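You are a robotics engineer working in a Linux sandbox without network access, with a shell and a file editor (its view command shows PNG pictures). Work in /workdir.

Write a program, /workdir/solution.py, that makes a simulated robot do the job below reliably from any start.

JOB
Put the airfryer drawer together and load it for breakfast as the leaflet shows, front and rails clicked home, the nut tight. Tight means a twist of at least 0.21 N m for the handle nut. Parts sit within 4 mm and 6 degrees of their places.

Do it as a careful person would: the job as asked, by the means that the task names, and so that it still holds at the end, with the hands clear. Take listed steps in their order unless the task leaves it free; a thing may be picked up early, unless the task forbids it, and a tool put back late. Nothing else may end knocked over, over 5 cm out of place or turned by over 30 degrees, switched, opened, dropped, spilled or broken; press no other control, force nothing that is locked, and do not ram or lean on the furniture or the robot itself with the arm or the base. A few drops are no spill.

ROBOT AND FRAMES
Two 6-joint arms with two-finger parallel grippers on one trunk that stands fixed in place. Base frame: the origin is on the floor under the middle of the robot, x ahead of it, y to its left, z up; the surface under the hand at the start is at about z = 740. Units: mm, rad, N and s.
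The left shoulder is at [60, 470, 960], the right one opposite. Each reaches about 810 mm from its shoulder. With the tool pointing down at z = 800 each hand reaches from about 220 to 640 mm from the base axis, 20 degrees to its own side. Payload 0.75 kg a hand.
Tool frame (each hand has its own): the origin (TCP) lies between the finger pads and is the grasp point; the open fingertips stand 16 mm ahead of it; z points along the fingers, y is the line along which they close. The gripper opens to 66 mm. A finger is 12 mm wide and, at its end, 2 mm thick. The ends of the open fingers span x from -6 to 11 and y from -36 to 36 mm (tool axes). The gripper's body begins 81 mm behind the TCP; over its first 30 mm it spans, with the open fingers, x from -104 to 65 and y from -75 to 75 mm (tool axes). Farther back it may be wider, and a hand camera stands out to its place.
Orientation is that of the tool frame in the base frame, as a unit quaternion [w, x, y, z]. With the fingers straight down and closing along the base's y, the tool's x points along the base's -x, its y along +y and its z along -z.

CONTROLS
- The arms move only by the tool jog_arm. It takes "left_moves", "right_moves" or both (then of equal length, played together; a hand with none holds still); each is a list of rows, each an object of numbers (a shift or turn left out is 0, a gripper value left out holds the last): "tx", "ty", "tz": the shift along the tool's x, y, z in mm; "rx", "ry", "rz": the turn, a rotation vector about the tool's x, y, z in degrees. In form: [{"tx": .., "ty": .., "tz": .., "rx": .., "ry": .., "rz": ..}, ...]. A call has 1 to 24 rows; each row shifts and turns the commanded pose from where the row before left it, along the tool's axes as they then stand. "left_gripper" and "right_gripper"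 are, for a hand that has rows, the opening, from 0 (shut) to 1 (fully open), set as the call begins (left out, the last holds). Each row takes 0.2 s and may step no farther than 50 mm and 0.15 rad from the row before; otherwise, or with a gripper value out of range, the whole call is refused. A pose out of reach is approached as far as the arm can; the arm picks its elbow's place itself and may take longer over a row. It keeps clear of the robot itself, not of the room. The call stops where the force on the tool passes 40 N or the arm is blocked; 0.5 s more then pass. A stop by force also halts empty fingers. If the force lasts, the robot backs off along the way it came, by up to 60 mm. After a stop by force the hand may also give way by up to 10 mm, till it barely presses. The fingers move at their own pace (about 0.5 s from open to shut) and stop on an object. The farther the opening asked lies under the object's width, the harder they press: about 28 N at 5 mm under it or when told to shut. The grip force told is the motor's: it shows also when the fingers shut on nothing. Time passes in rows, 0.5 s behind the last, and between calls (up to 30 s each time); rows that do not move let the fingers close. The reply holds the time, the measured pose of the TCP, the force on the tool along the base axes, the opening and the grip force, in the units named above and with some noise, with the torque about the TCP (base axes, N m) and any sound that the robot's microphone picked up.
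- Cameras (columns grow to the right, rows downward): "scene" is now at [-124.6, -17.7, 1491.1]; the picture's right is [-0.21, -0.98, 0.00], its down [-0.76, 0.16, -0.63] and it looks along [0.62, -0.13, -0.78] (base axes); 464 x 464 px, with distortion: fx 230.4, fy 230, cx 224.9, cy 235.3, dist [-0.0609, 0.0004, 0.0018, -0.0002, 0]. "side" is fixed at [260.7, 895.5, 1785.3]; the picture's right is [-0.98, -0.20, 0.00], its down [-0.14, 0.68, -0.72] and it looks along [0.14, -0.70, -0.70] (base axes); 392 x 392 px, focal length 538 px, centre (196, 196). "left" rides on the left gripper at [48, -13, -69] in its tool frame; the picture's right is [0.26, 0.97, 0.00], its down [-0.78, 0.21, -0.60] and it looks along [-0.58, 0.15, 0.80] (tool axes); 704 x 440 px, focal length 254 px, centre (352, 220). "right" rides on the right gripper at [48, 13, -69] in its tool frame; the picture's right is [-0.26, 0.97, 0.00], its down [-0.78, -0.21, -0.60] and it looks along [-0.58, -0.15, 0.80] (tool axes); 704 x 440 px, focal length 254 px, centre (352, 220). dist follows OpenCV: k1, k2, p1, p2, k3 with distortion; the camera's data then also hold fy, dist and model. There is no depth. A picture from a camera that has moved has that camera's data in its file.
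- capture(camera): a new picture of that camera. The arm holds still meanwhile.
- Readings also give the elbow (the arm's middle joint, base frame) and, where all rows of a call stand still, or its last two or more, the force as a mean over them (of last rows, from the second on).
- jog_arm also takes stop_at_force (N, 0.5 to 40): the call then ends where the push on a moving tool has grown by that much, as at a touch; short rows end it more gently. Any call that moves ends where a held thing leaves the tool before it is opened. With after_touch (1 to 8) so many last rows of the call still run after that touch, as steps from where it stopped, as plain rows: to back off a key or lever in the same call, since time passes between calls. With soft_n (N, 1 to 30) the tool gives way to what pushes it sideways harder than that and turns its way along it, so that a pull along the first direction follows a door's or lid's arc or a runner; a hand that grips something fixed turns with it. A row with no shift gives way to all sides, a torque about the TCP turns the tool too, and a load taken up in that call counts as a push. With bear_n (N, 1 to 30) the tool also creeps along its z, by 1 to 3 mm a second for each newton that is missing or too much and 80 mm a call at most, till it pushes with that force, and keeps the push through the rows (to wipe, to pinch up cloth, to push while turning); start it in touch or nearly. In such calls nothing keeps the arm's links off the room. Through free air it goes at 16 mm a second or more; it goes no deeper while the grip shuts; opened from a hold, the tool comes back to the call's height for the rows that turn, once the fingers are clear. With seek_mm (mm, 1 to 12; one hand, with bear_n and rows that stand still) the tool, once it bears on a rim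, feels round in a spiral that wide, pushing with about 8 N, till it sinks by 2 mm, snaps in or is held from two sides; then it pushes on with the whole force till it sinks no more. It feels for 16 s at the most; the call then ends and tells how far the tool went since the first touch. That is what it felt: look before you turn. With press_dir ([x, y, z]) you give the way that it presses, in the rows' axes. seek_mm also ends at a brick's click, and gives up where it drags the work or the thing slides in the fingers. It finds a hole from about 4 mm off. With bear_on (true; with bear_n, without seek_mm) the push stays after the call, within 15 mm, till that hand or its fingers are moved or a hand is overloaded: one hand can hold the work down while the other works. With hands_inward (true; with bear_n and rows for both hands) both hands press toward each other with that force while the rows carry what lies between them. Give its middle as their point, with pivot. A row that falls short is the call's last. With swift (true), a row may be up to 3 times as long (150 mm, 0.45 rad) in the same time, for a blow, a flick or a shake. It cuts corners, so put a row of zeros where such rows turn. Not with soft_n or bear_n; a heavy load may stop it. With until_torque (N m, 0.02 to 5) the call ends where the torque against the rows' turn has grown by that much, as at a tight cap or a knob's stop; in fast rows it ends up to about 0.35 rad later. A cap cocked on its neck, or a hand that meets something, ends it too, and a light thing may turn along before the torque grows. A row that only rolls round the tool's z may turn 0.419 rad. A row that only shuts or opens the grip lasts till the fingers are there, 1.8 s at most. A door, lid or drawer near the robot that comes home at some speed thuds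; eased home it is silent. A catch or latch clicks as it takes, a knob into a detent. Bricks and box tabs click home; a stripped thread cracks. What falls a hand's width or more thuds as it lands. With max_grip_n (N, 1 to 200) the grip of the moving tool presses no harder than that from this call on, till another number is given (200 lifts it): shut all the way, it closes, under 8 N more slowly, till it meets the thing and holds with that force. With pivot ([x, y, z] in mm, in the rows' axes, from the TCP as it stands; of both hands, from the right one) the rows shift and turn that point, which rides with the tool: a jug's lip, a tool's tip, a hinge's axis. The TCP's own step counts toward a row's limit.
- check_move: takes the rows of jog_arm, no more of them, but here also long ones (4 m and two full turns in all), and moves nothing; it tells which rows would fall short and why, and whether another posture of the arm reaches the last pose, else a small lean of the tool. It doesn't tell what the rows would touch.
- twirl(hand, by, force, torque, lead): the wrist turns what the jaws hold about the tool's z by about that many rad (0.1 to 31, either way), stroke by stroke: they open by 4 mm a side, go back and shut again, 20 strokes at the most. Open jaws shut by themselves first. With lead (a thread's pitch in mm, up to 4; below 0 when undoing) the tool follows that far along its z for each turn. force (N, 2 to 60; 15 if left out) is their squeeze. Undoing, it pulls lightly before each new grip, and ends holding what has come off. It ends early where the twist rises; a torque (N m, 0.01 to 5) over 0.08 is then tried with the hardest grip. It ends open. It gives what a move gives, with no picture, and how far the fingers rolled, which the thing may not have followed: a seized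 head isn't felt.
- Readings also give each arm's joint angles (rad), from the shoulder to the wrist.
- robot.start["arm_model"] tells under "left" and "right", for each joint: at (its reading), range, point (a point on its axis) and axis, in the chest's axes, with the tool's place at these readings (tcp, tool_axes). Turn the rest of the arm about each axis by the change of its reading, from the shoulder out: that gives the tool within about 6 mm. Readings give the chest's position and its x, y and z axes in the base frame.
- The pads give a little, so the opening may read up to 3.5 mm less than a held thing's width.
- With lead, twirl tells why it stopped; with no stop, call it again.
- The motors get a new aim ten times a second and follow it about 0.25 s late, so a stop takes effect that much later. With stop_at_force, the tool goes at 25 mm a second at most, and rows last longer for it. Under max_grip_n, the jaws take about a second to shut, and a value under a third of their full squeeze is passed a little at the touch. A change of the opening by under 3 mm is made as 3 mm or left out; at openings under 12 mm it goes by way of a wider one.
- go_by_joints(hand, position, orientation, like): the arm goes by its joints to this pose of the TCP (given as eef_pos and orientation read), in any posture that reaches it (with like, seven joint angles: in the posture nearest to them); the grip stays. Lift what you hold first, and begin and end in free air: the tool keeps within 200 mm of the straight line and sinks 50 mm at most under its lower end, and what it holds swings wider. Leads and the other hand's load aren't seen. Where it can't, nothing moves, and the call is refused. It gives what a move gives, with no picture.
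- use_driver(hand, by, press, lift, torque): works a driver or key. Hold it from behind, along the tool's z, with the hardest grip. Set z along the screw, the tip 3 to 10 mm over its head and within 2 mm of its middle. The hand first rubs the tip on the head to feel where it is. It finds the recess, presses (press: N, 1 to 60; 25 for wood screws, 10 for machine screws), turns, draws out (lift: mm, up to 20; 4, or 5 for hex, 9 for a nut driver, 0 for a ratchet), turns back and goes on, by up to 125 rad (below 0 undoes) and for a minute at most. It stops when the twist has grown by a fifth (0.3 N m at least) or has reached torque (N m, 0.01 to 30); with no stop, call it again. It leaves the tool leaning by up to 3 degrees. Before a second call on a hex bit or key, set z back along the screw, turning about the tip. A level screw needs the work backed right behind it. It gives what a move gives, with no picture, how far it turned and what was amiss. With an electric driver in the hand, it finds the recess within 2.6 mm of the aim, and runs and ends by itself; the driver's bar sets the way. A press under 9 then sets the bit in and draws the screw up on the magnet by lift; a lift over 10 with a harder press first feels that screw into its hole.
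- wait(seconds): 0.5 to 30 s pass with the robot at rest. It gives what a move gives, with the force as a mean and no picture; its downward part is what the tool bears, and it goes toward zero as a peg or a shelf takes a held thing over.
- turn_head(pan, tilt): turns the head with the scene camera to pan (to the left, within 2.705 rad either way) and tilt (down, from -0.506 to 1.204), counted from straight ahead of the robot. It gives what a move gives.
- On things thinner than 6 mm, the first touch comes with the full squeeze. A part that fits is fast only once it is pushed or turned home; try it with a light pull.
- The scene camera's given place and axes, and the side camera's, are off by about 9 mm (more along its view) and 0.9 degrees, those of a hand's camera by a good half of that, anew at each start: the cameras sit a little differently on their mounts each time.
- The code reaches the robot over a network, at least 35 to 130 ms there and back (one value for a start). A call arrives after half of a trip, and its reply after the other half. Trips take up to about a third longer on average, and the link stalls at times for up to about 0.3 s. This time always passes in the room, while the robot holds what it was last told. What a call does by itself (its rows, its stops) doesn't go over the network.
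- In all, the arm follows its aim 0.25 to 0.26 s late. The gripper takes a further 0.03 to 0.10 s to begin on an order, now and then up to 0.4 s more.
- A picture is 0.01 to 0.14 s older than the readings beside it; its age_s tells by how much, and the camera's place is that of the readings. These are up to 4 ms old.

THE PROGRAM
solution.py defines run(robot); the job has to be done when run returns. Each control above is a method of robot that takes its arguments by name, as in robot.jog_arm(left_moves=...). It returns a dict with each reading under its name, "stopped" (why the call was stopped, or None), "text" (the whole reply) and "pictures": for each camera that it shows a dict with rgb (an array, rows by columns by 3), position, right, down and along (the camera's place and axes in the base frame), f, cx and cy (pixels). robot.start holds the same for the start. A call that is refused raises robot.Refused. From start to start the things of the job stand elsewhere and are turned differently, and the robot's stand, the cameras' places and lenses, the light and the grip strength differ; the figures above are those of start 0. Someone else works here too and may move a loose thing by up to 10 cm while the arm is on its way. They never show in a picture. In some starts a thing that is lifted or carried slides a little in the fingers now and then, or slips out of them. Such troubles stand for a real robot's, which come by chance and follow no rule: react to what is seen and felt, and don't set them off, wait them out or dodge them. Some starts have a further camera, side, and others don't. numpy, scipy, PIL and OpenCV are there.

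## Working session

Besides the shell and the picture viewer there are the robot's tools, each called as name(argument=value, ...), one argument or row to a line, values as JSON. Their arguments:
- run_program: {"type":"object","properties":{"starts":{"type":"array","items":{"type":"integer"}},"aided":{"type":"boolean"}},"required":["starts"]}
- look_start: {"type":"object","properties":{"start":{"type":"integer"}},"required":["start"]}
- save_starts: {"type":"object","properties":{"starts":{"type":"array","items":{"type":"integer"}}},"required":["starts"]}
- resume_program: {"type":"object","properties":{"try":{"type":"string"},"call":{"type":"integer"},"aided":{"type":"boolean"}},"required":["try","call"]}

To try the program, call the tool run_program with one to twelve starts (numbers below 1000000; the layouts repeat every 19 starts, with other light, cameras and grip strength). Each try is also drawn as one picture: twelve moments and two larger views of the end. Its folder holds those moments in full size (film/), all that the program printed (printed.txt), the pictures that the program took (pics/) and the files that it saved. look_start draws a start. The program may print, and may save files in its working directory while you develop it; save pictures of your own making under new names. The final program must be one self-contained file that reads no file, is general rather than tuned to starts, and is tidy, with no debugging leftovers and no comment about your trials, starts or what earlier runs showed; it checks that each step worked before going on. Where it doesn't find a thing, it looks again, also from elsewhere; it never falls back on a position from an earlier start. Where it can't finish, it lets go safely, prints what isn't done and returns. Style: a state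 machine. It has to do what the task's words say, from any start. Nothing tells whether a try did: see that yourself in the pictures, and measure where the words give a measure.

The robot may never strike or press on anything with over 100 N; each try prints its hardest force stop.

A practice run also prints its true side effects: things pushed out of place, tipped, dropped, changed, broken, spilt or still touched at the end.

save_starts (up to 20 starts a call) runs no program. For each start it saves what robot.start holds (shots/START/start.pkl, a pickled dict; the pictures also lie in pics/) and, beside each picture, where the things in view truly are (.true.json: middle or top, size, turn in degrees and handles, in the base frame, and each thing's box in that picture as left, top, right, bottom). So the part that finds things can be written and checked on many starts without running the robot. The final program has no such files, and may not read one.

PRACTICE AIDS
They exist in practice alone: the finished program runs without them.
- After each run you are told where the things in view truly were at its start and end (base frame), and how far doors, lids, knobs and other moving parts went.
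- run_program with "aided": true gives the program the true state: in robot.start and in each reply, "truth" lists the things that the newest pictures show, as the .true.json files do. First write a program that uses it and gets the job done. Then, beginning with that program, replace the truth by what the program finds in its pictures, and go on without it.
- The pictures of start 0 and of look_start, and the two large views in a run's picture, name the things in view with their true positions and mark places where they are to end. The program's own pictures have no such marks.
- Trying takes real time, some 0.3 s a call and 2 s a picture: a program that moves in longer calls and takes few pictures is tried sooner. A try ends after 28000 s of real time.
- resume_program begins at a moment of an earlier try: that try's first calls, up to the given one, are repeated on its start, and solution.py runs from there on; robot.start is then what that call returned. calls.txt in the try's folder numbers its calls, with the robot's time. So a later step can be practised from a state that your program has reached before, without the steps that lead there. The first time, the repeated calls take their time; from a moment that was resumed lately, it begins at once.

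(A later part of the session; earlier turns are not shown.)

```bash
cd /workdir; ls -R runs/002_start0; cut -c1-600 runs/002_start0/printed.txt; cat runs/002_start0/calls.txt | cut -c1-300
```

```text
runs/002_start0:
calls.txt
film
film.png
pics
printed.txt
solution.py

runs/002_start0/film:
00_0s.png
01_0s.png
02_5s.png
03_5s.png
04_5s.png
05_5s.png
06_6s.png
07_6s.png
08_6s.png
09_6s.png
10_6s.png
11_6s.png

runs/002_start0/pics:
000_left.json
000_left.png
000_right.json
000_right.png
000_scene.json
000_scene.png
000_side.json
000_side.png
003_right.json
003_right.png
005_right.json
005_right.png
007_right.json
007_right.png
013_right.json
013_right.png
014_scene.json
014_scene.png
/workdir/runs/002_start0 3.13.15 (main, Aug  5 2026, 12:25:43) [GCC 15.3.0]
['Refused', 'start']
[{'name': 'fryer pan', 'centre': [495.0, -111.0, 789.0], 'size': [213.0, 160.0, 83.0], 'yaw': -90.0, 'tilt': 0, 'foot_top_z': [748.0, 831.0]}, {'name': 'drawer handle', 'centre': [365.0, -280.0, 757.0], 'size': [100.0, 28.0, 18.0], 'yaw': -90.0, 'tilt': 0, 'foot_top_z': [748.0, 766.0]}, {'name': 'crisper plate', 'centre': [535.0, 117.0, 773.0], 'size': [176.0, 146.0, 50.0], 'yaw': -19.0, 'tilt': 0, 'foot_top_z': [748.0, 798.0]}, {'name': 'teal egg mould', 'centre': [280.0, 211.0, 768.0], 'size': [48.0, 47.0, 40.0], 'yaw': -127.0, 'tilt': 0, 'foot_top_z': [748.0, 788.0]}, {'name': 'orange egg m
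clock: 1.9
left_eef_pos: [299.5, 299.0, 994.9]
left_orientation: [-0.007, 0.002, 1.0, 0.007]
left_wrist_force: [6.2, -6.5, 2.5]
left_wrist_torque: [0.15, 0.12, 0.12]
left_grip_width: 66.1
left_grip_force: 0.0
left_joint angles: [0.621, -0.175, 0.0, 1.983, -0.002, 1.353, 0.618]
left_elbow: [65.9, 466.0, 1266.1]
right_eef_pos: [352.2, -222.7, 1028.2]
right_orientation: [-0.009, -0.003, 1.0, -0.004]
right_wrist_force: [-2.6, -0.5, -0.9]
right_wrist_torque: [0.01, -0.07, -0.05]
right_grip_width: 66.1
right_grip_force: 0.1
right_joint angles: [0.7, 0.094, 0.0, 1.56, 0.003, 1.506, 0.695]
right_elbow: [126.9, -414.0, 1253.1]
chest position: [-0.0, 0.0, 959.9]
chest axes: [[1.0, 0.0, 0.0], [0.0, 1.0, 0.0], [0.0, 0.0, 1.0]]
head pan, tilt: [-0.211, 0.887]
refused it found no way there; nothing moved
dict_keys(['stopped', 'text', 'taken', 'truth', 'pictures'])
taken
refused it found no way there; nothing moved
dict_keys(['stopped', 'text', 'taken', 'truth', 'pictures'])
taken
refused it found no way there; nothing moved
dict_keys(['stopped', 'text', 'taken', 'truth', 'pictures'])
taken
clock: 3.1
left_eef_pos: [299.5, 299.0, 994.5]
left_orientation: [-0.007, 0.002, 1.0, 0.006]
left_wrist_force: [6.3, -6.4, 2.6]
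left_wrist_torque: [0.13, 0.11, 0.12]
left_grip_width: 66.1
left_grip_force: 0.1
left_joint angles: [0.621, -0.175, 0.0, 1.984, -0.002, 1.349, 0.618]
left_elbow: [64.9, 466.0, 1266.1]
right_eef_pos: [351.1, -224.0, 1062.6]
right_orientation: [-0.013, -0.003, 1.0, -0.009]
right_wrist_force: [-3.1, -2.8, -5.8]
right_wrist_torque: [0.11, 0.01, -0.03]
right_grip_width: 66.1
right_grip_force: 0.0
right_joint angles: [0.7, 0.094, 0.0, 1.445, 0.003, 1.634, 0.695]
right_elbow: [126.9, -414.0, 1253.1]
right joints allow a turn about the tool's z of: [2.269, -3.665]
chest position: [-0.0, 0.0, 959.9]
chest axes: [[1.0, 0.0, 0.0], [0.0, 1.0, 0.0], [0.0, 0.0, 1.0]]
head pan, tilt: [-0.211, 0.887]
dict_keys([])
clock: 4.1
left_eef_pos: [299.4, 299.1, 994.4]
left_orientation: [-0.007, 0.002, 1.0, 0.006]
left_wrist_force: [4.9, -5.5, 1.9]
left_mean force: [5.77, -5.98, 2.18]
left_wrist_torque: [0.14, 0.07, 0.07]
left_grip_width: 66.1
left_grip_force: 0.1
left_joint angles: [0.621, -0.175, 0.0, 1.984, -0.002, 1.349, 0.618]
left_elbow: [64.9, 466.0, 1266.1]
right_eef_pos: [351.2, -223.8, 1063.4]
right_orientation: [-0.012, -0.003, 1.0, -0.009]
right_wrist_force: [-3.2, -2.5, -6.4]
right_mean force: [-3.38, -2.99, -5.32]
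right_wrist_torque: [0.13, -0.01, 0.02]
right_grip_width: 66.1
right_grip_force: 0.0
right_joint angles: [0.7, 0.094, 0.0, 1.443, 0.003, 1.635, 0.695]
right_elbow: [126.9, -414.0, 1253.1]
right joints allow a turn about the tool's z of: [2.269, -3.665]
chest position: [-0.0, 0.0, 959.9]
chest axes: [[1.0, 0.0, 0.0], [0.0, 1.0, 0.0], [0.0, 0.0, 1.0]]
head pan, tilt: [-0.211, 0.887]
clock: 5.4
left_eef_pos: [299.4, 299.2, 994.5]
left_orientation: [-0.007, 0.002, 1.0, 0.006]
left_wrist_force: [5.7, -5.6, 2.0]
left_mean force: [5.76, -5.41, 1.98]
left_wrist_torque: [0.1, 0.11, 0.1]
left_grip_width: 66.1
left_grip_force: 0.1
left_joint angles: [0.621, -0.175, 0.0, 1.986, -0.002, 1.349, 0.616]
left_elbow: [64.9, 466.0, 1266.1]
right_eef_pos: [351.3, -224.2, 1064.0]
right_orientation: [-0.012, -0.003, 1.0, -0.009]
right_wrist_force: [-3.2, -1.4, -4.6]
right_mean force: [-3.47, -2.55, -5.35]
right_wrist_torque: [0.01, -0.15, -0.03]
right_grip_width: 0.0
right_grip_force: 22.2
right_joint angles: [0.7, 0.094, 0.0, 1.442, 0.003, 1.637, 0.695]
right_elbow: [126.9, -414.0, 1253.1]
right joints allow a turn about the tool's z of: [2.269, -3.665]
chest position: [-0.0, 0.0, 959.9]
chest axes: [[1.0, 0.0, 0.0], [0.0, 1.0, 0.0], [0.0, 0.0, 1.0]]
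head pan, tilt: [-0.211, 0.887]
{'stopped': None, 'text': 'right hand would fall short: row 1 (row 1: the arm is stretched; short by 139.0 mm and 0.0 rad; no clear posture reaches the last pose from here)', 'right hand would fall short': 'row 1 (row 1: the arm is stretched; short by 139.0 mm and 0.0 rad; no clear posture reaches the last pose from here)', 'truth': [{'name': 'fryer pan', 'centre': [495.0, -111.0, 789.0], 'size': [213.0, 160.0, 83.0], 'yaw': -90.0, 'tilt': 0, 'foot_top_z': [748.0, 831.0]}, {'name': 'drawer handle', 'centre': [365.0, -280.0, 757.0], 'size': [100.0, 28.0, 18.0], 'yaw': -90.0, 'tilt': 0, 'foot_to
dict_keys(['stopped', 'text', 'taken', 'truth', 'pictures'])
taken
dict_keys(['stopped', 'text', 'taken', 'truth', 'pictures'])
taken
1 1.9 s go_by_joints
2 2.0 s capture
3 2.1 s capture
4 2.2 s capture
5 3.1 s jog_arm
6 4.1 s jog_arm
7 5.4 s jog_arm
8 5.5 s check_move
9 5.5 s capture
10 5.6 s capture
```

View /workdir/runs/002_start0/film.png

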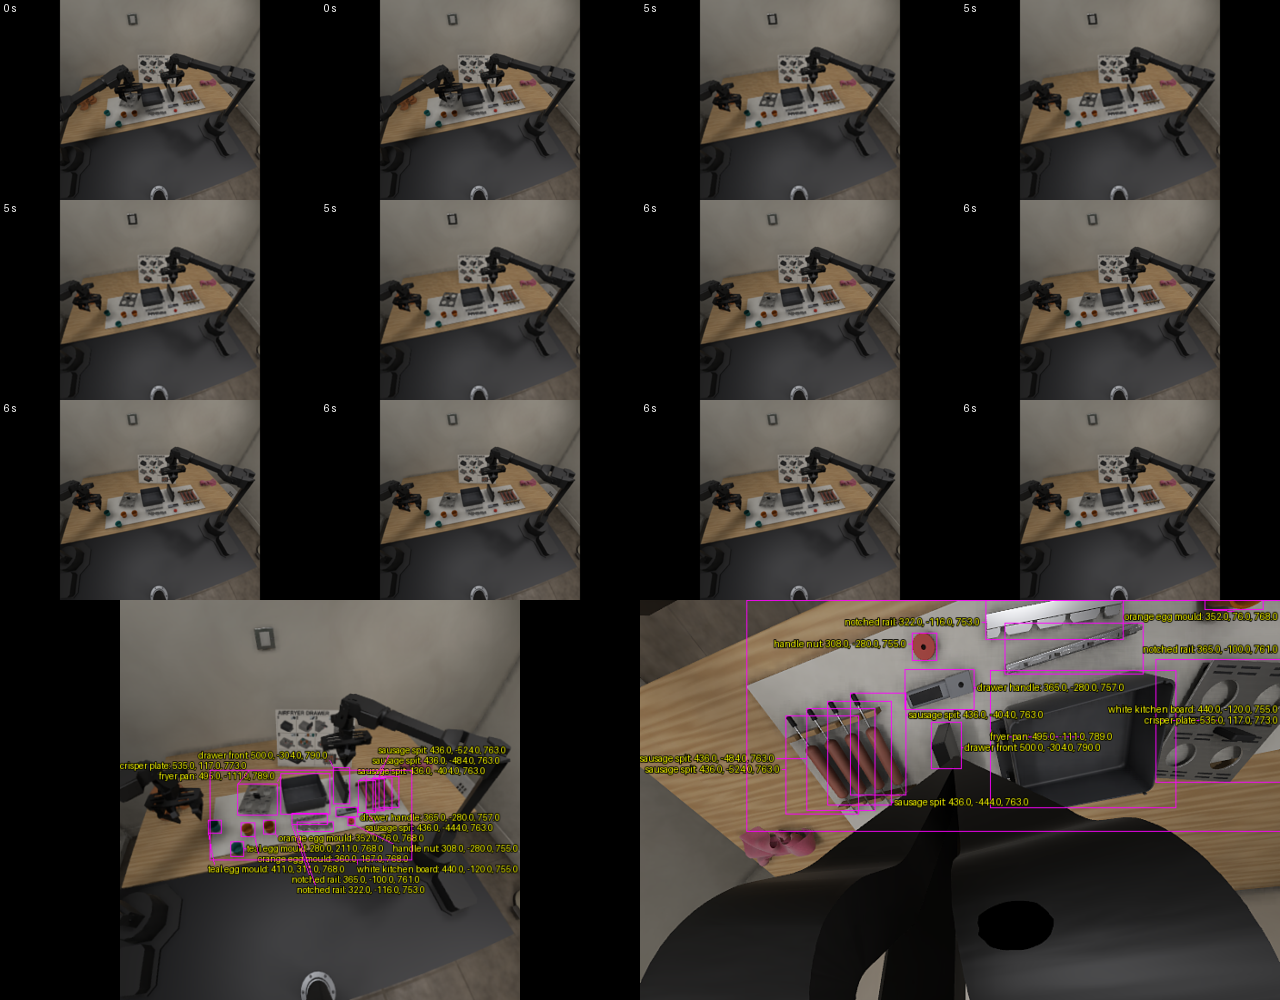

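```bash
cd /workdir; mkdir -p dev; cat > dev/kin0.py <<'EOF'
import numpy as np, pickle
from scipy.spatial.transform import Rotation as Rot
np.set_printoptions(precision=3,suppress=True,linewidth=160)
for s in [0,1,5]:
  st=pickle.load(open(f'/workdir/shots/{s}/start.pkl','rb'))
  for h in ['left','right']:
    m=st['arm_model'][h]
    at=np.array(m['at']);P=np.array(m['point']);A=np.array(m['axis'])
    # bring to zero configuration
    P=P.copy();A=A.copy();tcp=np.array(m['tcp']);T=np.array(m['tool_axes']).T
    for i in range(7):
        if i==2: continue
        R=Rot.from_rotvec(-at[i]*A[i]/np.linalg.norm(A[i])).as_matrix()
        for j in range(i+1,7):
            P[j]=P[i]+R@(P[j]-P[i]);A[j]=R@A[j]
        tcp=P[i]+R@(tcp-P[i]);T=R@T
    print(s,h);print(np.c_[P,A]);print(tcp);print(T)
EOF
python3 dev/kin0.py | head -60
```

```text
0 left
[[ 60.    470.    -48.1     0.      0.     -1.   ]
 [ 60.    470.      0.     -0.      1.      0.   ]
 [ 60.    470.      0.      0.      0.      0.   ]
 [119.525 470.043 300.019  -0.      1.      0.   ]
 [119.505 470.019 500.053   0.      0.     -1.   ]
 [119.545 470.007 600.065   0.      1.     -0.   ]
 [119.605 469.966 704.798   0.     -0.     -1.   ]]
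[119.489 469.909 799.823]
[[ 1.     0.001 -0.001]
 [-0.001  1.     0.   ]
 [ 0.001  0.     1.   ]]
0 right
[[  60.    -470.     -48.       0.       0.       1.   ]
 [  60.    -470.       0.      -0.       1.       0.   ]
 [  60.    -470.       0.       0.       0.       0.   ]
 [ 119.555 -469.986  300.051   -0.       1.      -0.   ]
 [ 119.554 -470.018  500.041   -0.       0.       1.   ]
 [ 119.605 -469.964  600.035   -0.       1.       0.   ]
 [ 119.591 -469.992  704.754   -0.      -0.       1.   ]]
[ 119.515 -470.025  799.77 ]
[[ 1.    -0.001 -0.001]
 [ 0.001  1.    -0.   ]
 [ 0.001  0.     1.   ]]
1 left
[[ 60.    470.    -48.      0.      0.     -1.   ]
 [ 60.    470.      0.      0.      1.      0.   ]
 [ 60.    470.      0.      0.      0.      0.   ]
 [119.536 469.96  300.035   0.      1.      0.   ]
 [119.591 469.988 500.047   0.      0.     -1.   ]
 [119.569 470.002 600.053   0.      1.      0.   ]
 [119.603 470.06  704.778  -0.     -0.     -1.   ]]
[119.601 469.988 799.799]
[[ 1.     0.001 -0.001]
 [-0.001  1.     0.   ]
 [ 0.001  0.     1.   ]]
1 right
[[  60.    -470.     -48.1      0.       0.       1.   ]
 [  60.    -470.      -0.      -0.       1.       0.   ]
 [  60.    -470.      -0.       0.       0.       0.   ]
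 [ 119.515 -469.97   300.035   -0.       1.      -0.   ]
 [ 119.604 -470.011  500.127    0.      -0.       1.   ]
 [ 119.574 -470.019  600.043   -0.       1.       0.   ]
 [ 119.564 -470.064  704.764    0.      -0.       1.   ]]
[ 119.548 -470.031  799.782]
[[ 1.    -0.001 -0.001]
 [ 0.001  1.    -0.   ]
 [ 0.001  0.     1.   ]]
5 left
[[ 60.    470.    -48.      0.      0.     -1.   ]
 [ 60.    470.     -0.      0.      1.      0.   ]
 [ 60.    470.     -0.      0.      0.      0.   ]
 [119.534 470.026 300.041   0.      1.      0.   ]
 [119.572 469.974 500.024   0.     -0.     -1.   ]
 [119.49  470.018 600.011  -0.      1.      0.   ]
 [119.482 469.992 704.839   0.      0.     -1.   ]]
[119.34  469.947 799.761]
[[ 1.     0.001 -0.001]
 [-0.001  1.    -0.   ]
 [ 0.001  0.     1.   ]]
```

```bash
cd /workdir; cat > dev/ex.py <<'EOF'
"""exploration helpers"""
import numpy as np, pickle, os, sys
from scipy.spatial.transform import Rotation as Rot
np.set_printoptions(precision=2,suppress=True,linewidth=170)
def q2R(q): return Rot.from_quat([q[1],q[2],q[3],q[0]]).as_matrix()
def R2q(R):
    q=Rot.from_matrix(R).as_quat(); return [float(q[3]),float(q[0]),float(q[1]),float(q[2])]
DOWN=np.diag([-1.,1,-1])
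def rz(a): c,s=np.cos(a),np.sin(a); return np.array([[c,-s,0],[s,c,0],[0,0,1.]])
def ry(a): c,s=np.cos(a),np.sin(a); return np.array([[c,0,s],[0,1.,0],[-s,0,c]])
def rx(a): c,s=np.cos(a),np.sin(a); return np.array([[1.,0,0],[0,c,-s],[0,s,c]])
D=np.pi/180
SH={'left':np.array([60,470,960.]),'right':np.array([60,-470,960.])}
SG={'left':-1,'right':1}
LO=np.array([-3.054,-1.815,0.035,-3.054,-1.83,-3.054]);HI=np.array([3.054,1.22,3.106,3.054,2.199,3.054])
def fk(h,q):
    if len(q)==7: q=np.delete(np.array(q),2)
    s=SG[h];R0=rz(s*q[0]);R1=R0@ry(q[1]);R2=R1@ry(q[2]);R=R2@rz(s*q[3])@ry(q[4])@rz(s*q[5])
    e=SH[h]+R1@[59.55,0,300];w=e+R2@[0,0,300]
    return w+R@[0,0,199.8],R
def ik(h,p,R):
    s=SG[h];w=np.array(p)-R@[0,0,199.8]-SH[h];q0=np.arctan2(w[1],w[0]);r=np.hypot(w[0],w[1]);d=np.hypot(r,w[2])
    L1=np.hypot(59.55,300);a0=np.arctan2(59.55,300);c=(d*d-L1*L1-300**2)/(2*L1*300)
    if abs(c)>1: return []
    b=np.arccos(c);q2=b+a0;q1=np.arctan2(r,w[2])-np.arctan2(300*np.sin(b),L1+300*np.cos(b))-a0
    M=(rz(q0)@ry(q1+q2)).T@R;out=[]
    for sg in(1,-1):
        q4=sg*np.arccos(np.clip(M[2,2],-1,1));q3=np.arctan2(sg*M[1,2],sg*M[0,2]);q5=np.arctan2(sg*M[2,1],-sg*M[2,0])
        q=np.array([s*q0,q1,q2,s*q3,q4,s*q5])
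        if (q>LO).all() and (q<HI).all(): out.append(q)
    return out
CAMP={'left':np.array([48,-13,-69.]),'right':np.array([48,13,-69.])}
def _c(r,d):
    r=np.array(r);d=np.array(d);U,_,V=np.linalg.svd(np.c_[r,d,np.cross(r,d)]);return U@V
CAMR={'left':_c([.26,.97,0],[-.78,.21,-.6]),'right':_c([-.26,.97,0],[-.78,-.21,-.6])}
def lookat(h,cam,tgt,px=(352,110),pref=None):
    """tool poses putting tgt at pixel px from camera place cam; sorted by tool clearance"""
    cam=np.array(cam,float);v=np.array(tgt)-cam;v/=np.linalg.norm(v)
    u=CAMR[h]@[(px[0]-352)/254.5,(px[1]-220)/254.5,1];u/=np.linalg.norm(u)
    R0=Rot.align_vectors([v],[u])[0].as_matrix();out=[]
    for a in np.arange(0,360,10):
        R=Rot.from_rotvec(v*a*D).as_matrix()@R0;p=cam-R@CAMP[h]
        for q in ik(h,p,R):
            if q[2]>0.4 and (q>LO+.1).all() and (q<HI-.1).all():
                out.append((abs(q[3])*.5+abs(q[5])*.3 if pref is None else pref(p,R,q),p,R,q))
    out.sort(key=lambda t:t[0]);return out
class Ex:
    def __init__(s,robot): s.r=robot;s.last=robot.start;s.log=[]
    def pose(s,h): return np.array(s.last[h+'_eef_pos']),q2R(s.last[h+'_orientation'])
    def upd(s,r):
        s.last=r;return r
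    def go(s,h,p,R,q=None):
        kw={}
        if q is not None: kw['like']=[float(x) for x in np.insert(q,2,0)]
        try:
            r=s.upd(s.r.go_by_joints(hand=h,position=[float(x) for x in p],orientation=R2q(R),**kw))
            print('go',h,np.array(p),'->',r[h+'_eef_pos'],r['stopped']);return True
        except s.r.Refused as e:
            print('refused',h,p,e);return False
    def cap(s,h,tag=''):
        r=s.r.capture(camera=h);pic=r['pictures'][h]
        s.log.append(dict(cam=h,tag=tag,pic=pic,truth=r.get('truth'),read={k:v for k,v in s.last.items() if k not in('pictures','text','truth')}))
        print('cap',len(s.log)-1,h,tag);return pic
    def look(s,h,cam,tgt,tag='',**k):
        o=lookat(h,cam,tgt,**k)
        if not o: print('no pose',cam,tgt);return
        _,p,R,q=o[0]
        if s.go(h,p,R,q): s.upd(s.r.wait(seconds=0.5)); return s.cap(h,tag)
    def save(s): pickle.dump(s.log,open('log.pkl','wb'))
EOF
cat > solution.py <<'EOF'
import sys; sys.path.insert(0,'/workdir/dev')
from ex import *
def run(robot):
    e=Ex(robot)
    e.go('left',[300,300,1000],DOWN)
    e.look('right',[520,-200,1050],[800,-130,880],'leaf')
    e.look('right',[600,-200,1030],[800,-130,880],'leaf')
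    e.look('right',[620,-230,1010],[790,-200,900],'leaf')
    e.look('right',[600,-150,1010],[790,-50,900],'leaf')
    e.look('right',[610,-180,960],[750,-130,800],'leaf')
    e.save()
EOF
cd dev; python3 -c "
from ex import *
for c,t in [([520,-200,1050],[800,-130,880]),([600,-200,1030],[800,-130,880]),([620,-230,1010],[790,-200,900]),([600,-150,1010],[790,-50,900]),([610,-180,960],[750,-130,800])]:
    o=lookat('right',c,t); print(len(o), o[0][1] if o else None, o[0][3] if o else None)
"
```

```text
62 [ 602.92 -201.63 1031.12] [ 0.46  0.35  1.43 -0.03  0.49  0.62]
65 [ 680.32 -179.94 1010.51] [ 0.44  0.78  0.71 -0.02  0.93  0.06]
61 [ 703.14 -230.82  992.1 ] [ 0.36  0.72  0.9  -0.05  0.72  0.38]
61 [ 677.81 -116.46 1002.62] [ 0.51  0.81  0.73  0.03  0.73 -0.08]
54 [ 685.26 -171.31  921.35] [0.42 1.04 0.43 0.09 1.12 0.31]
```

run_program(
  starts=[0],
  aided=true,
)

```text
start 0: the program ran to its end; ended at 14 s after 16 calls; force stops 0; side effects: none; picture: runs/003_start0/film.png
truly, at the start (base frame, mm): fryer pan middle [495.0, -111.0, 789.0], turned -90.0 degrees; drawer handle middle [365.0, -280.0, 757.0], turned -90.0 degrees; crisper plate middle [535.0, 117.0, 773.0], turned -19.0 degrees; teal egg mould middle [280.0, 211.0, 768.0], turned -127.0 degrees; orange egg mould middle [352.0, 76.0, 768.0], turned -170.0 degrees; orange egg mould middle [360.0, 167.0, 768.0], turned 88.0 degrees; teal egg mould middle [411.0, 311.0, 768.0], turned 70.0 degrees; sausage spit middle [436.0, -404.0, 763.0], turned -90.0 degrees; sausage spit middle [436.0, -444.0, 763.0], turned -90.0 degrees; sausage spit middle [436.0, -484.0, 763.0], turned -90.0 degrees; sausage spit middle [436.0, -524.0, 763.0], turned -90.0 degrees; drawer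 front middle [500.0, -304.0, 790.0], turned -90.0 degrees; handle nut middle [308.0, -280.0, 755.0], turned -90.0 degrees; notched rail middle [365.0, -100.0, 761.0], turned -90.0 degrees; notched rail middle [322.0, -116.0, 753.0], turned 82.0 degrees; white kitchen board middle [440.0, -120.0, 755.0], turned -90.0 degrees
truly, at the end (base frame, mm): fryer pan middle [495.0, -111.0, 789.0], turned -90.0 degrees; drawer handle middle [365.0, -280.0, 757.0], turned -90.0 degrees; crisper plate middle [535.0, 117.0, 773.0], turned -19.0 degrees; teal egg mould middle [280.0, 211.0, 768.0], turned -127.0 degrees; orange egg mould middle [352.0, 76.0, 768.0], turned -170.0 degrees; orange egg mould middle [360.0, 167.0, 768.0], turned 88.0 degrees; teal egg mould middle [411.0, 311.0, 768.0], turned 70.0 degrees; sausage spit middle [436.0, -404.0, 763.0], turned -90.0 degrees; sausage spit middle [436.0, -444.0, 763.0], turned -90.0 degrees; sausage spit middle [436.0, -484.0, 763.0], turned -90.0 degrees; sausage spit middle [436.0, -524.0, 763.0], turned -90.0 degrees; drawer front middle [500.0, -304.0, 790.0], turned -90.0 degrees; handle nut middle [308.0, -280.0, 755.0], turned -90.0 degrees; notched rail middle [365.0, -100.0, 761.0], turned -90.0 degrees; notched rail middle [322.0, -116.0, 753.0], turned 82.0 degrees; drawer leaflet middle [807.0, -234.0, 873.0], turned -105.0 degrees
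go left [ 300  300 1000] -> [299.8, 299.0, 994.7] None
go right [ 602.92 -201.63 1031.12] -> [598.2, -202.3, 1016.1] None
cap 0 right leaf
go right [ 680.32 -179.94 1010.51] -> [676.8, -178.3, 994.3] None
cap 1 right leaf
go right [ 703.14 -230.82  992.1 ] -> [703.5, -233.3, 962.0] None
cap 2 right leaf
go right [ 677.81 -116.46 1002.62] -> [672.8, -114.2, 985.0] None
cap 3 right leaf
go right [ 685.26 -171.31  921.35] -> [683.1, -173.8, 906.5] None
cap 4 right leaf
```

```bash
cd /workdir; cat > dev/sheet.py <<'EOF'
import sys,pickle,numpy as np,cv2
def sheet(ims,cols,out,labels=None):
    h=max(i.shape[0] for i in ims);w=max(i.shape[1] for i in ims);rows=(len(ims)+cols-1)//cols
    S=np.zeros((rows*h,cols*w,3),np.uint8)
    for k,i in enumerate(ims):
        S[(k//cols)*h:(k//cols)*h+i.shape[0],(k%cols)*w:(k%cols)*w+i.shape[1]]=i
        cv2.putText(S,str(labels[k] if labels else k),((k%cols)*w+4,(k//cols)*h+16),0,.55,(255,255,0),1,cv2.LINE_AA)
    cv2.imwrite(out,S[...,::-1])
def gam(im,g=0.6): return (255*(im/255.)**g).astype(np.uint8)
if __name__=='__main__':
    L=pickle.load(open(sys.argv[1]+'/log.pkl','rb'));idx=[int(a) for a in sys.argv[2:]] or range(len(L))
    sheet([gam(L[i]['pic']['rgb'],.7) for i in idx],2,'/workdir/view/s.png',[f"{i} {L[i]['tag']}" for i in idx])
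EOF
python3 dev/sheet.py runs/003_start0
```

```text
(no output)
```

View /workdir/view/s.png

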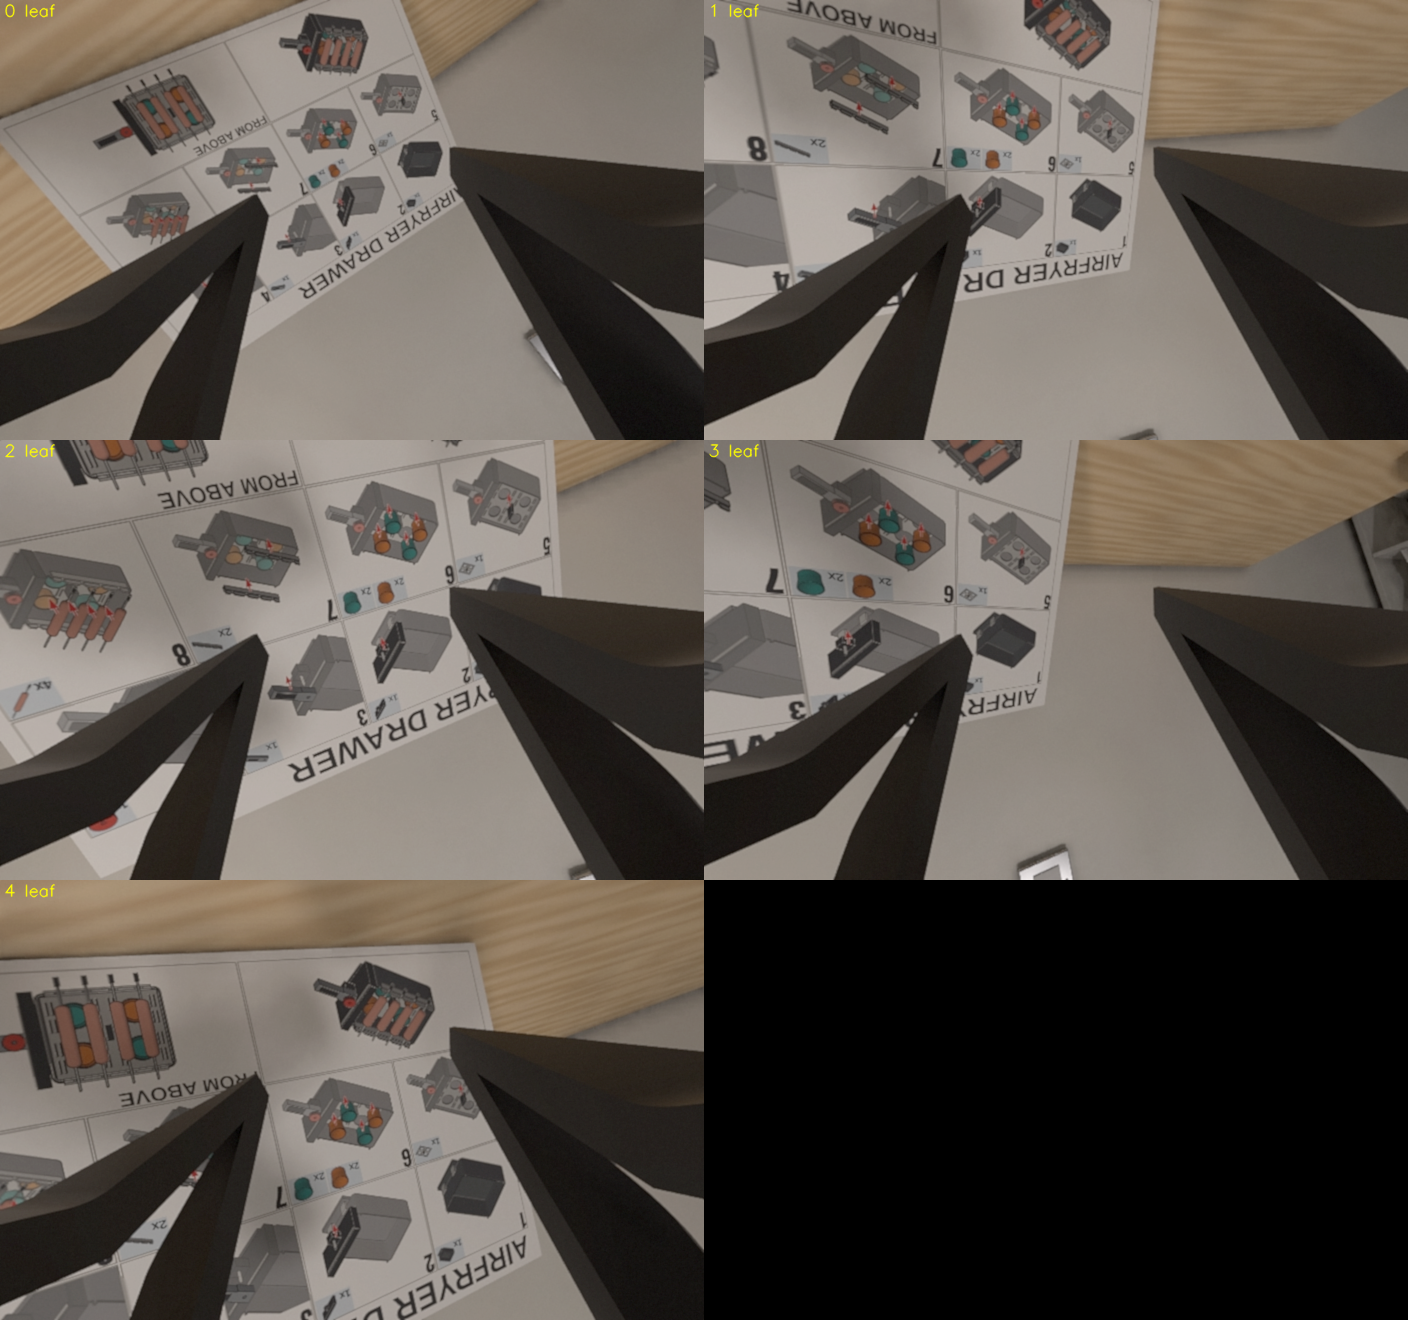

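```bash
cd /workdir; python3 -c "
import pickle
L=pickle.load(open('runs/003_start0/log.pkl','rb'))
print([t for t in L[0]['truth'] if 'leaf' in t['name']])
"; cat > solution.py <<'EOF'
import sys; sys.path.insert(0,'/workdir/dev')
from ex import *
def run(robot):
    e=Ex(robot)
    e.go('left',[300,300,1000],DOWN)
    c=np.array([807,-234,873.]);u=np.array([np.cos(-105*D),np.sin(-105*D),0]);back=np.array([-u[1],u[0],0])
    t=25*D;v=back*np.sin(t)+np.array([0,0,np.cos(t)]);n=np.cross(u,v)
    print(n)
    def pref(p,R,q):
        pts=[p+R@np.array(x) for x in [(0,36,16),(0,-36,16),(-104,75,-81),(-104,-75,-81),(65,75,-81),(65,-75,-81)]]
        cl=min((x-c)@n for x in pts);lo=min(x[2] for x in pts)
        return (1000 if cl<25 or lo<820 else 0)+abs(q[3])*.5+abs(q[5])*.3
    for a,b in [(-110,70),(-40,70),(40,70),(110,70),(110,0),(40,0),(-40,0),(-110,0),(-70,-80),(70,-80)]:
        tg=c+a*u+b*v
        for d in (110,125,140,160,180,200,230):
            o=lookat('right',tg+d*n,tg,pref=pref)
            if o and o[0][0]<1000: break
        else: print('none');continue
        print(d)
        e.look('right',tg+d*n+[0,0,12],tg+[0,0,12],'leaf',pref=pref)
    e.save()
EOF
```

```text
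[{'name': 'drawer leaflet', 'centre': [807.0, -234.0, 873.0], 'size': [420.0, 193.0, 265.0], 'yaw': -105.0, 'tilt': 0, 'foot_top_z': [740.0, 1005.0]}]
```

run_program(
  starts=[0],
  aided=true,
)

```text
start 0: the program ran to its end; ended at 34 s after 31 calls; force stops 0; side effects: none; picture: runs/004_start0/film.png
truly, at the start (base frame, mm): fryer pan middle [495.0, -111.0, 789.0], turned -90.0 degrees; drawer handle middle [365.0, -280.0, 757.0], turned -90.0 degrees; crisper plate middle [535.0, 117.0, 773.0], turned -19.0 degrees; teal egg mould middle [280.0, 211.0, 768.0], turned -127.0 degrees; orange egg mould middle [352.0, 76.0, 768.0], turned -170.0 degrees; orange egg mould middle [360.0, 167.0, 768.0], turned 88.0 degrees; teal egg mould middle [411.0, 311.0, 768.0], turned 70.0 degrees; sausage spit middle [436.0, -404.0, 763.0], turned -90.0 degrees; sausage spit middle [436.0, -444.0, 763.0], turned -90.0 degrees; sausage spit middle [436.0, -484.0, 763.0], turned -90.0 degrees; sausage spit middle [436.0, -524.0, 763.0], turned -90.0 degrees; drawer front middle [500.0, -304.0, 790.0], turned -90.0 degrees; handle nut middle [308.0, -280.0, 755.0], turned -90.0 degrees; notched rail middle [365.0, -100.0, 761.0], turned -90.0 degrees; notched rail middle [322.0, -116.0, 753.0], turned 82.0 degrees; white kitchen board middle [440.0, -120.0, 755.0], turned -90.0 degrees
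truly, at the end (base frame, mm): fryer pan middle [495.0, -111.0, 789.0], turned -90.0 degrees; drawer handle middle [365.0, -280.0, 757.0], turned -90.0 degrees; crisper plate middle [535.0, 117.0, 773.0], turned -19.0 degrees; teal egg mould middle [280.0, 211.0, 768.0], turned -127.0 degrees; orange egg mould middle [352.0, 76.0, 768.0], turned -170.0 degrees; orange egg mould middle [360.0, 167.0, 768.0], turned 88.0 degrees; teal egg mould middle [411.0, 311.0, 768.0], turned 70.0 degrees; sausage spit middle [436.0, -404.0, 763.0], turned -90.0 degrees; sausage spit middle [436.0, -444.0, 763.0], turned -90.0 degrees; sausage spit middle [436.0, -484.0, 763.0], turned -90.0 degrees; sausage spit middle [436.0, -524.0, 763.0], turned -90.0 degrees; drawer front middle [500.0, -304.0, 790.0], turned -90.0 degrees; handle nut middle [308.0, -280.0, 755.0], turned -90.0 degrees; notched rail middle [365.0, -100.0, 761.0], turned -90.0 degrees; notched rail middle [322.0, -116.0, 753.0], turned 82.0 degrees; drawer leaflet middle [807.0, -234.0, 873.0], turned -105.0 degrees
go left [ 300  300 1000] -> [299.5, 299.0, 994.9] None
[-0.88  0.23  0.42]
230
go right [ 717.18 -124.51  996.53] -> [715.4, -122.4, 978.9] None
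cap 0 right leaf
140
go right [ 777.85 -213.24  958.49] -> [781.0, -225.1, 948.9] None
cap 1 right leaf
125
go right [ 785.95 -296.59  986.04] -> [784.3, -294.1, 952.1] None
cap 2 right leaf
125
go right [ 775.5  -352.4   995.37] -> [775.7, -353.2, 962.3] None
cap 3 right leaf
125
go right [ 753.09 -308.57  924.63] -> [750.4, -307.1, 909.8] None
cap 4 right leaf
125
go right [ 765.04 -277.13  931.93] -> [761.7, -274.9, 898.3] None
cap 5 right leaf
125
go right [ 763.78 -212.19  893.28] -> [763.7, -215.1, 882.4] None
cap 6 right leaf
200
go right [ 716.24 -126.98  924.98] -> [707.3, -120.3, 888.2] None
cap 7 right leaf
180
go right [ 710.32 -153.81  880.28] -> [706.2, -151.4, 864.5] None
cap 8 right leaf
125
go right [ 731.27 -270.62  858.37] -> [724.9, -272.0, 826.9] None
cap 9 right leaf
```

```bash
cd /workdir; cat > dev/leaf.py <<'EOF'
from ex import *
from sheet import *
L=pickle.load(open(sys.argv[1]+'/log.pkl','rb'))
c=np.array([807,-234,873.]);u=np.array([np.cos(-105*D),np.sin(-105*D),0]);back=np.array([-u[1],u[0],0])
t=33*D;v=back*np.sin(t)+np.array([0,0,np.cos(t)])
ims=[]
for l in L:
    p=l['pic'];Rc=np.c_[p['right'],p['down'],p['along']];n=np.cross(u,v)
    ray=Rc@[0,-100/254.5,1];ctr=p['position']+ray*((c-p['position'])@n)/(ray@n)
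    a,b=np.meshgrid(np.arange(-330,330)/3.,np.arange(-220,220)/3.)
    P=ctr+a[...,None]*u-b[...,None]*v;X=(P-p['position'])@Rc
    ims.append(gam(cv2.remap(p['rgb'],(X[...,0]/X[...,2]*254.5+352).astype('f'),(X[...,1]/X[...,2]*254.5+220).astype('f'),cv2.INTER_CUBIC),.75))
sheet(ims[:6],2,'/workdir/view/s.png');sheet(ims[6:],2,'/workdir/view/s2.png')
EOF
python3 dev/leaf.py runs/004_start0
```

```text
(no output)
```

View /workdir/view/s.png

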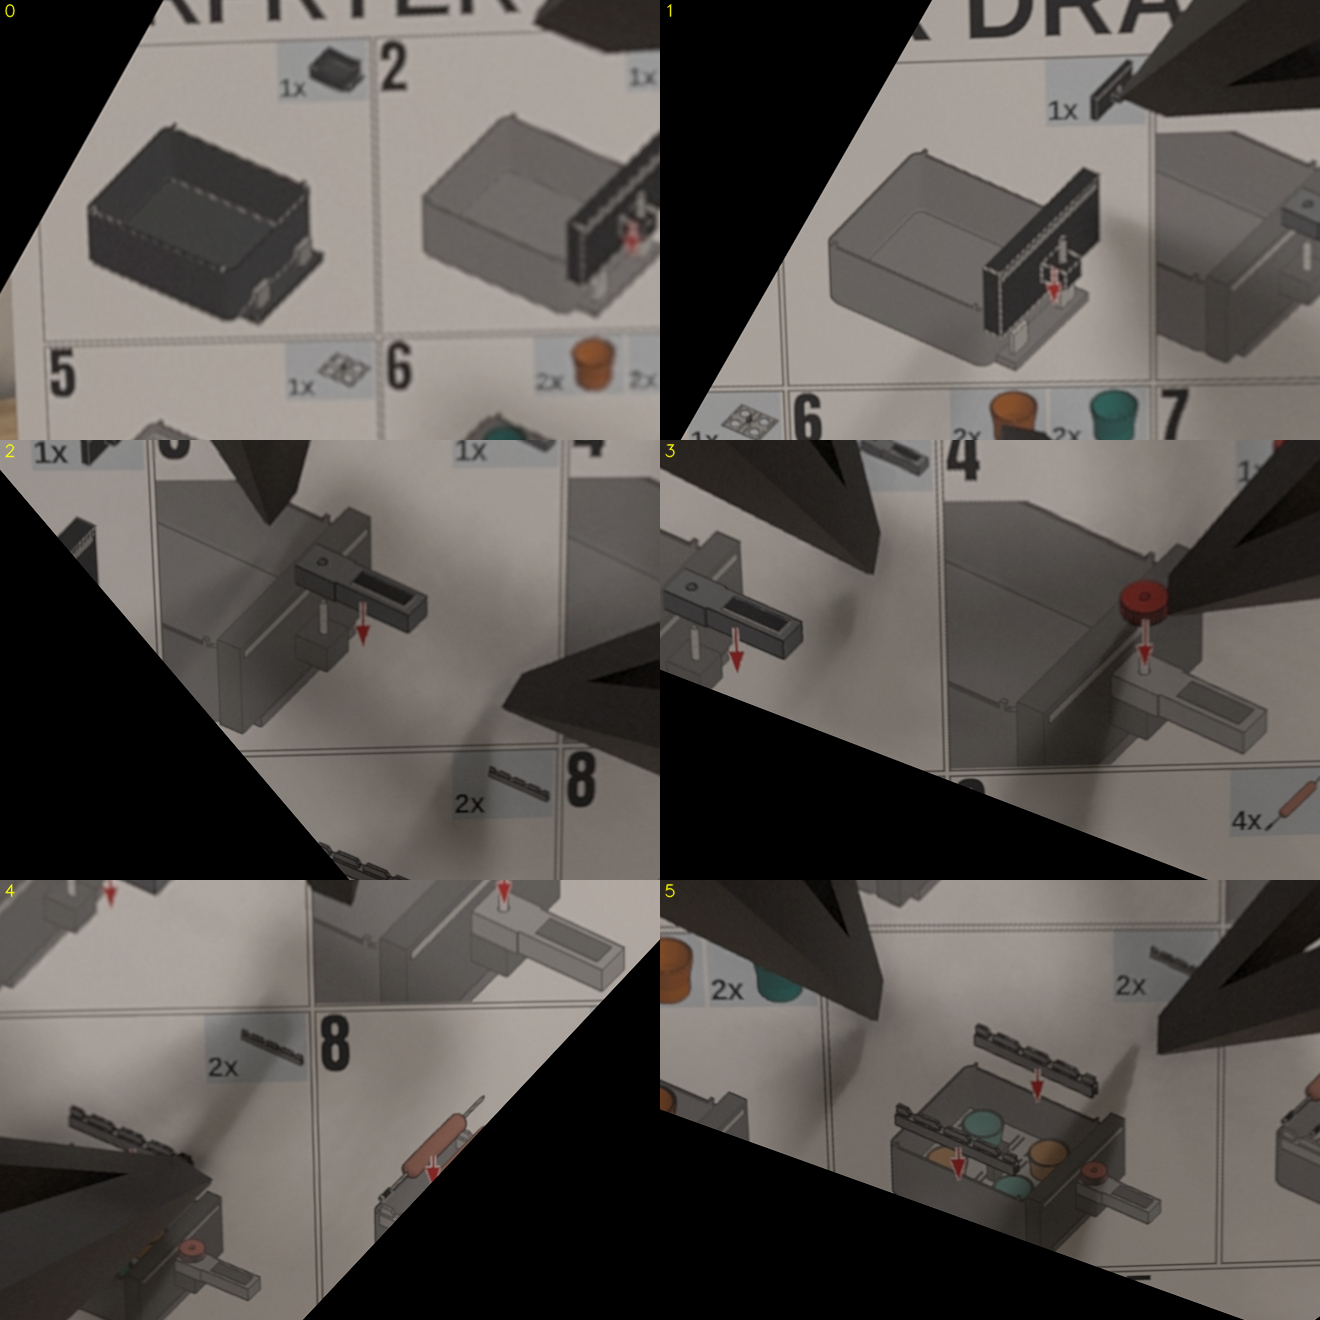

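View /workdir/view/s2.png

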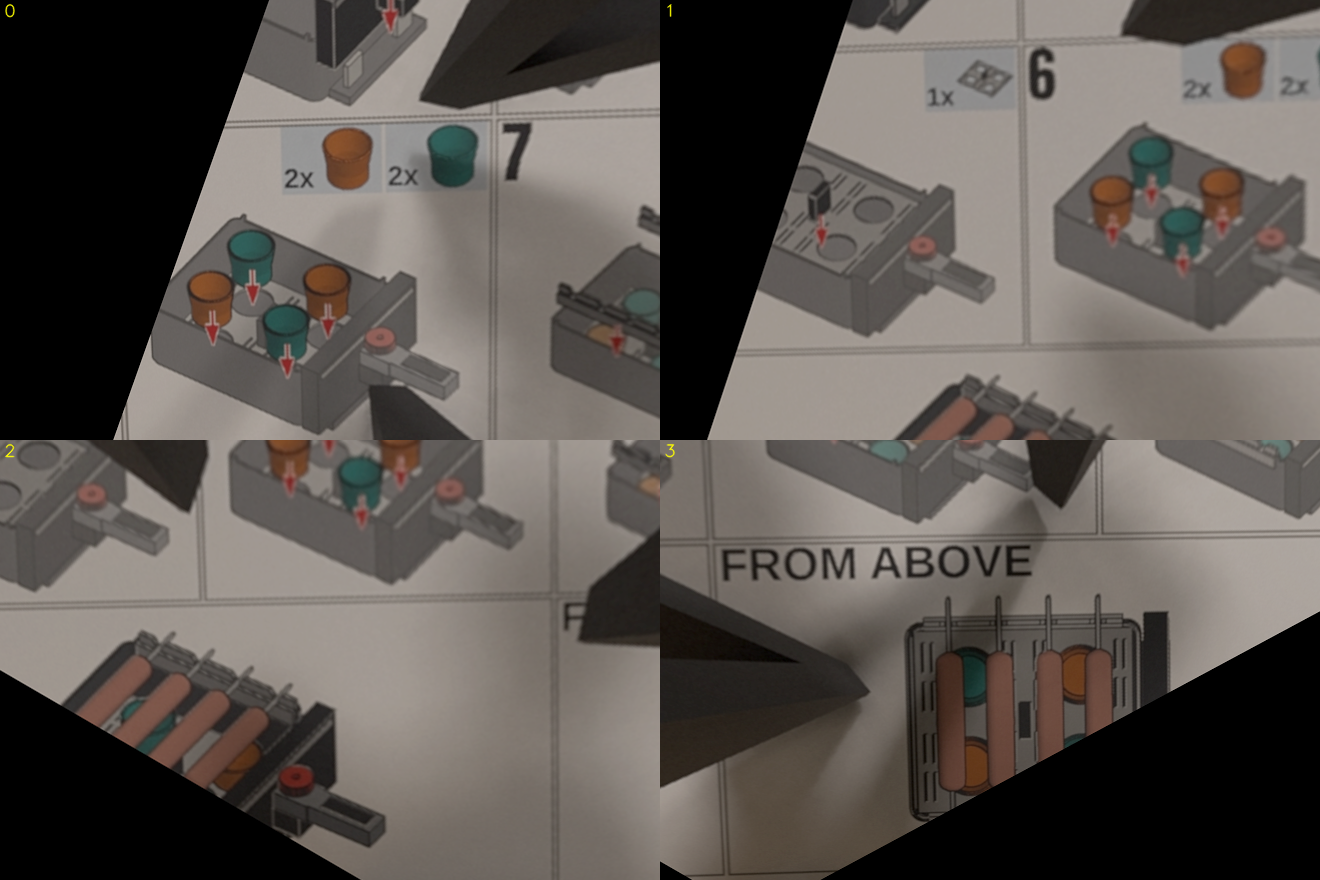

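```bash
cd /workdir; cat >> dev/ex.py <<'EOF'
HAND=[(0,36,16),(0,-36,16),(-104,75,-81),(-104,-75,-81),(65,75,-81),(65,-75,-81),(70,0,-60)]
def orbit(e,h,tgt,views,tag,zmin=800,px=(352,110),boxes=()):
    tgt=np.array(tgt,float)
    def pref(p,R,q):
        pts=[p+R@np.array(x) for x in HAND]+[p-R[:,2]*200]
        lo=min(x[2] for x in pts);bad=lo<zmin or min(x[2] for x in pts[2:])<850
        for b in boxes:
            bad=bad or any(b[0]<x[0]<b[1] and b[2]<x[1]<b[3] and x[2]<b[4] for x in pts)
        return (1000 if bad else 0)+abs(q[3])*.5+abs(q[5])*.3
    for az,el,d0 in views:
        n=np.array([np.cos(az*D)*np.cos(el*D),np.sin(az*D)*np.cos(el*D),np.sin(el*D)])
        for d in np.arange(d0,d0+120,10):
            o=lookat(h,tgt+d*n,tgt,px=px,pref=pref)
            if o and o[0][0]<1000: break
        else: print('none',tag,az,el);continue
        _,p,R,q=o[0]
        p0,R0=e.pose(h)
        if p0[2]<900: e.move(h,p0+[0,0,910-p0[2]],R0)
        up=p+[0,0,max(0,920-p[2])]
        if not e.go(h,up,R,q):
            continue
        e.move(h,p,R);e.move(h,p,R)
        e.cap(h,f'{tag} az{az} el{el} d{d}')
def move(s,h,p,R,step=25,**kw):
    p0,R0=s.pose(h);dp=np.array(p)-p0;rv=Rot.from_matrix(R0.T@R).as_rotvec()
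    n=int(max(1,np.ceil(np.linalg.norm(dp)/step),np.ceil(np.linalg.norm(rv)/.12)));rows=[]
    for k in range(n):
        t=(R0@Rot.from_rotvec(rv*k/n).as_matrix()).T@dp/n;r=rv/n/D
        rows.append(dict(zip(('tx','ty','tz','rx','ry','rz'),map(float,[*t,*r]))))
    r=s.upd(s.r.jog_arm(**{h+'_moves':rows+[{'tz':0}]},**kw))
    if r['stopped']: print('stopped',r['stopped'])
    return r
Ex.move=move
EOF
cat > solution.py <<'EOF'
import sys; sys.path.insert(0,'/workdir/dev')
from ex import *
def run(robot):
    e=Ex(robot)
    e.go('left',[300,350,1000],DOWN)
    B=[(390,610,-350,20,850)]
    orbit(e,'right',[495,-205,780],[(-90,60,130),(-130,50,130),(-170,55,130),(-90,85,130)],'tongue',boxes=B)
    orbit(e,'right',[500,-310,790],[(-90,30,140),(-140,40,130),(-90,85,130),(150,55,130),(180,60,130)],'front',boxes=B)
    orbit(e,'right',[350,-280,757],[(180,85,110),(180,45,110),(-90,45,110),(90,50,110)],'handle',zmin=785,boxes=B)
    orbit(e,'right',[345,-110,757],[(180,85,120),(180,40,120),(-90,40,130),(0,60,130),(-135,45,130)],'rail',zmin=790,boxes=B)
    orbit(e,'right',[436,-464,765],[(180,85,150),(180,40,170),(-90,45,150)],'spit',boxes=B)
    orbit(e,'right',[495,-111,800],[(180,85,200),(180,55,200),(-120,55,200)],'pan',boxes=B)
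    e.move('right',e.pose('right')[0]+[0,0,80],e.pose('right')[1])
    e.go('right',[300,-350,1000],DOWN)
    orbit(e,'left',[535,117,765],[(180,85,170),(150,45,170),(100,35,170)],'plate',boxes=B+[(430,640,10,220,820)],zmin=810)
    orbit(e,'left',[360,167,768],[(180,85,120),(150,35,130)],'mould',boxes=B,zmin=810)
    e.save()
EOF
```

```text
(no output)
```

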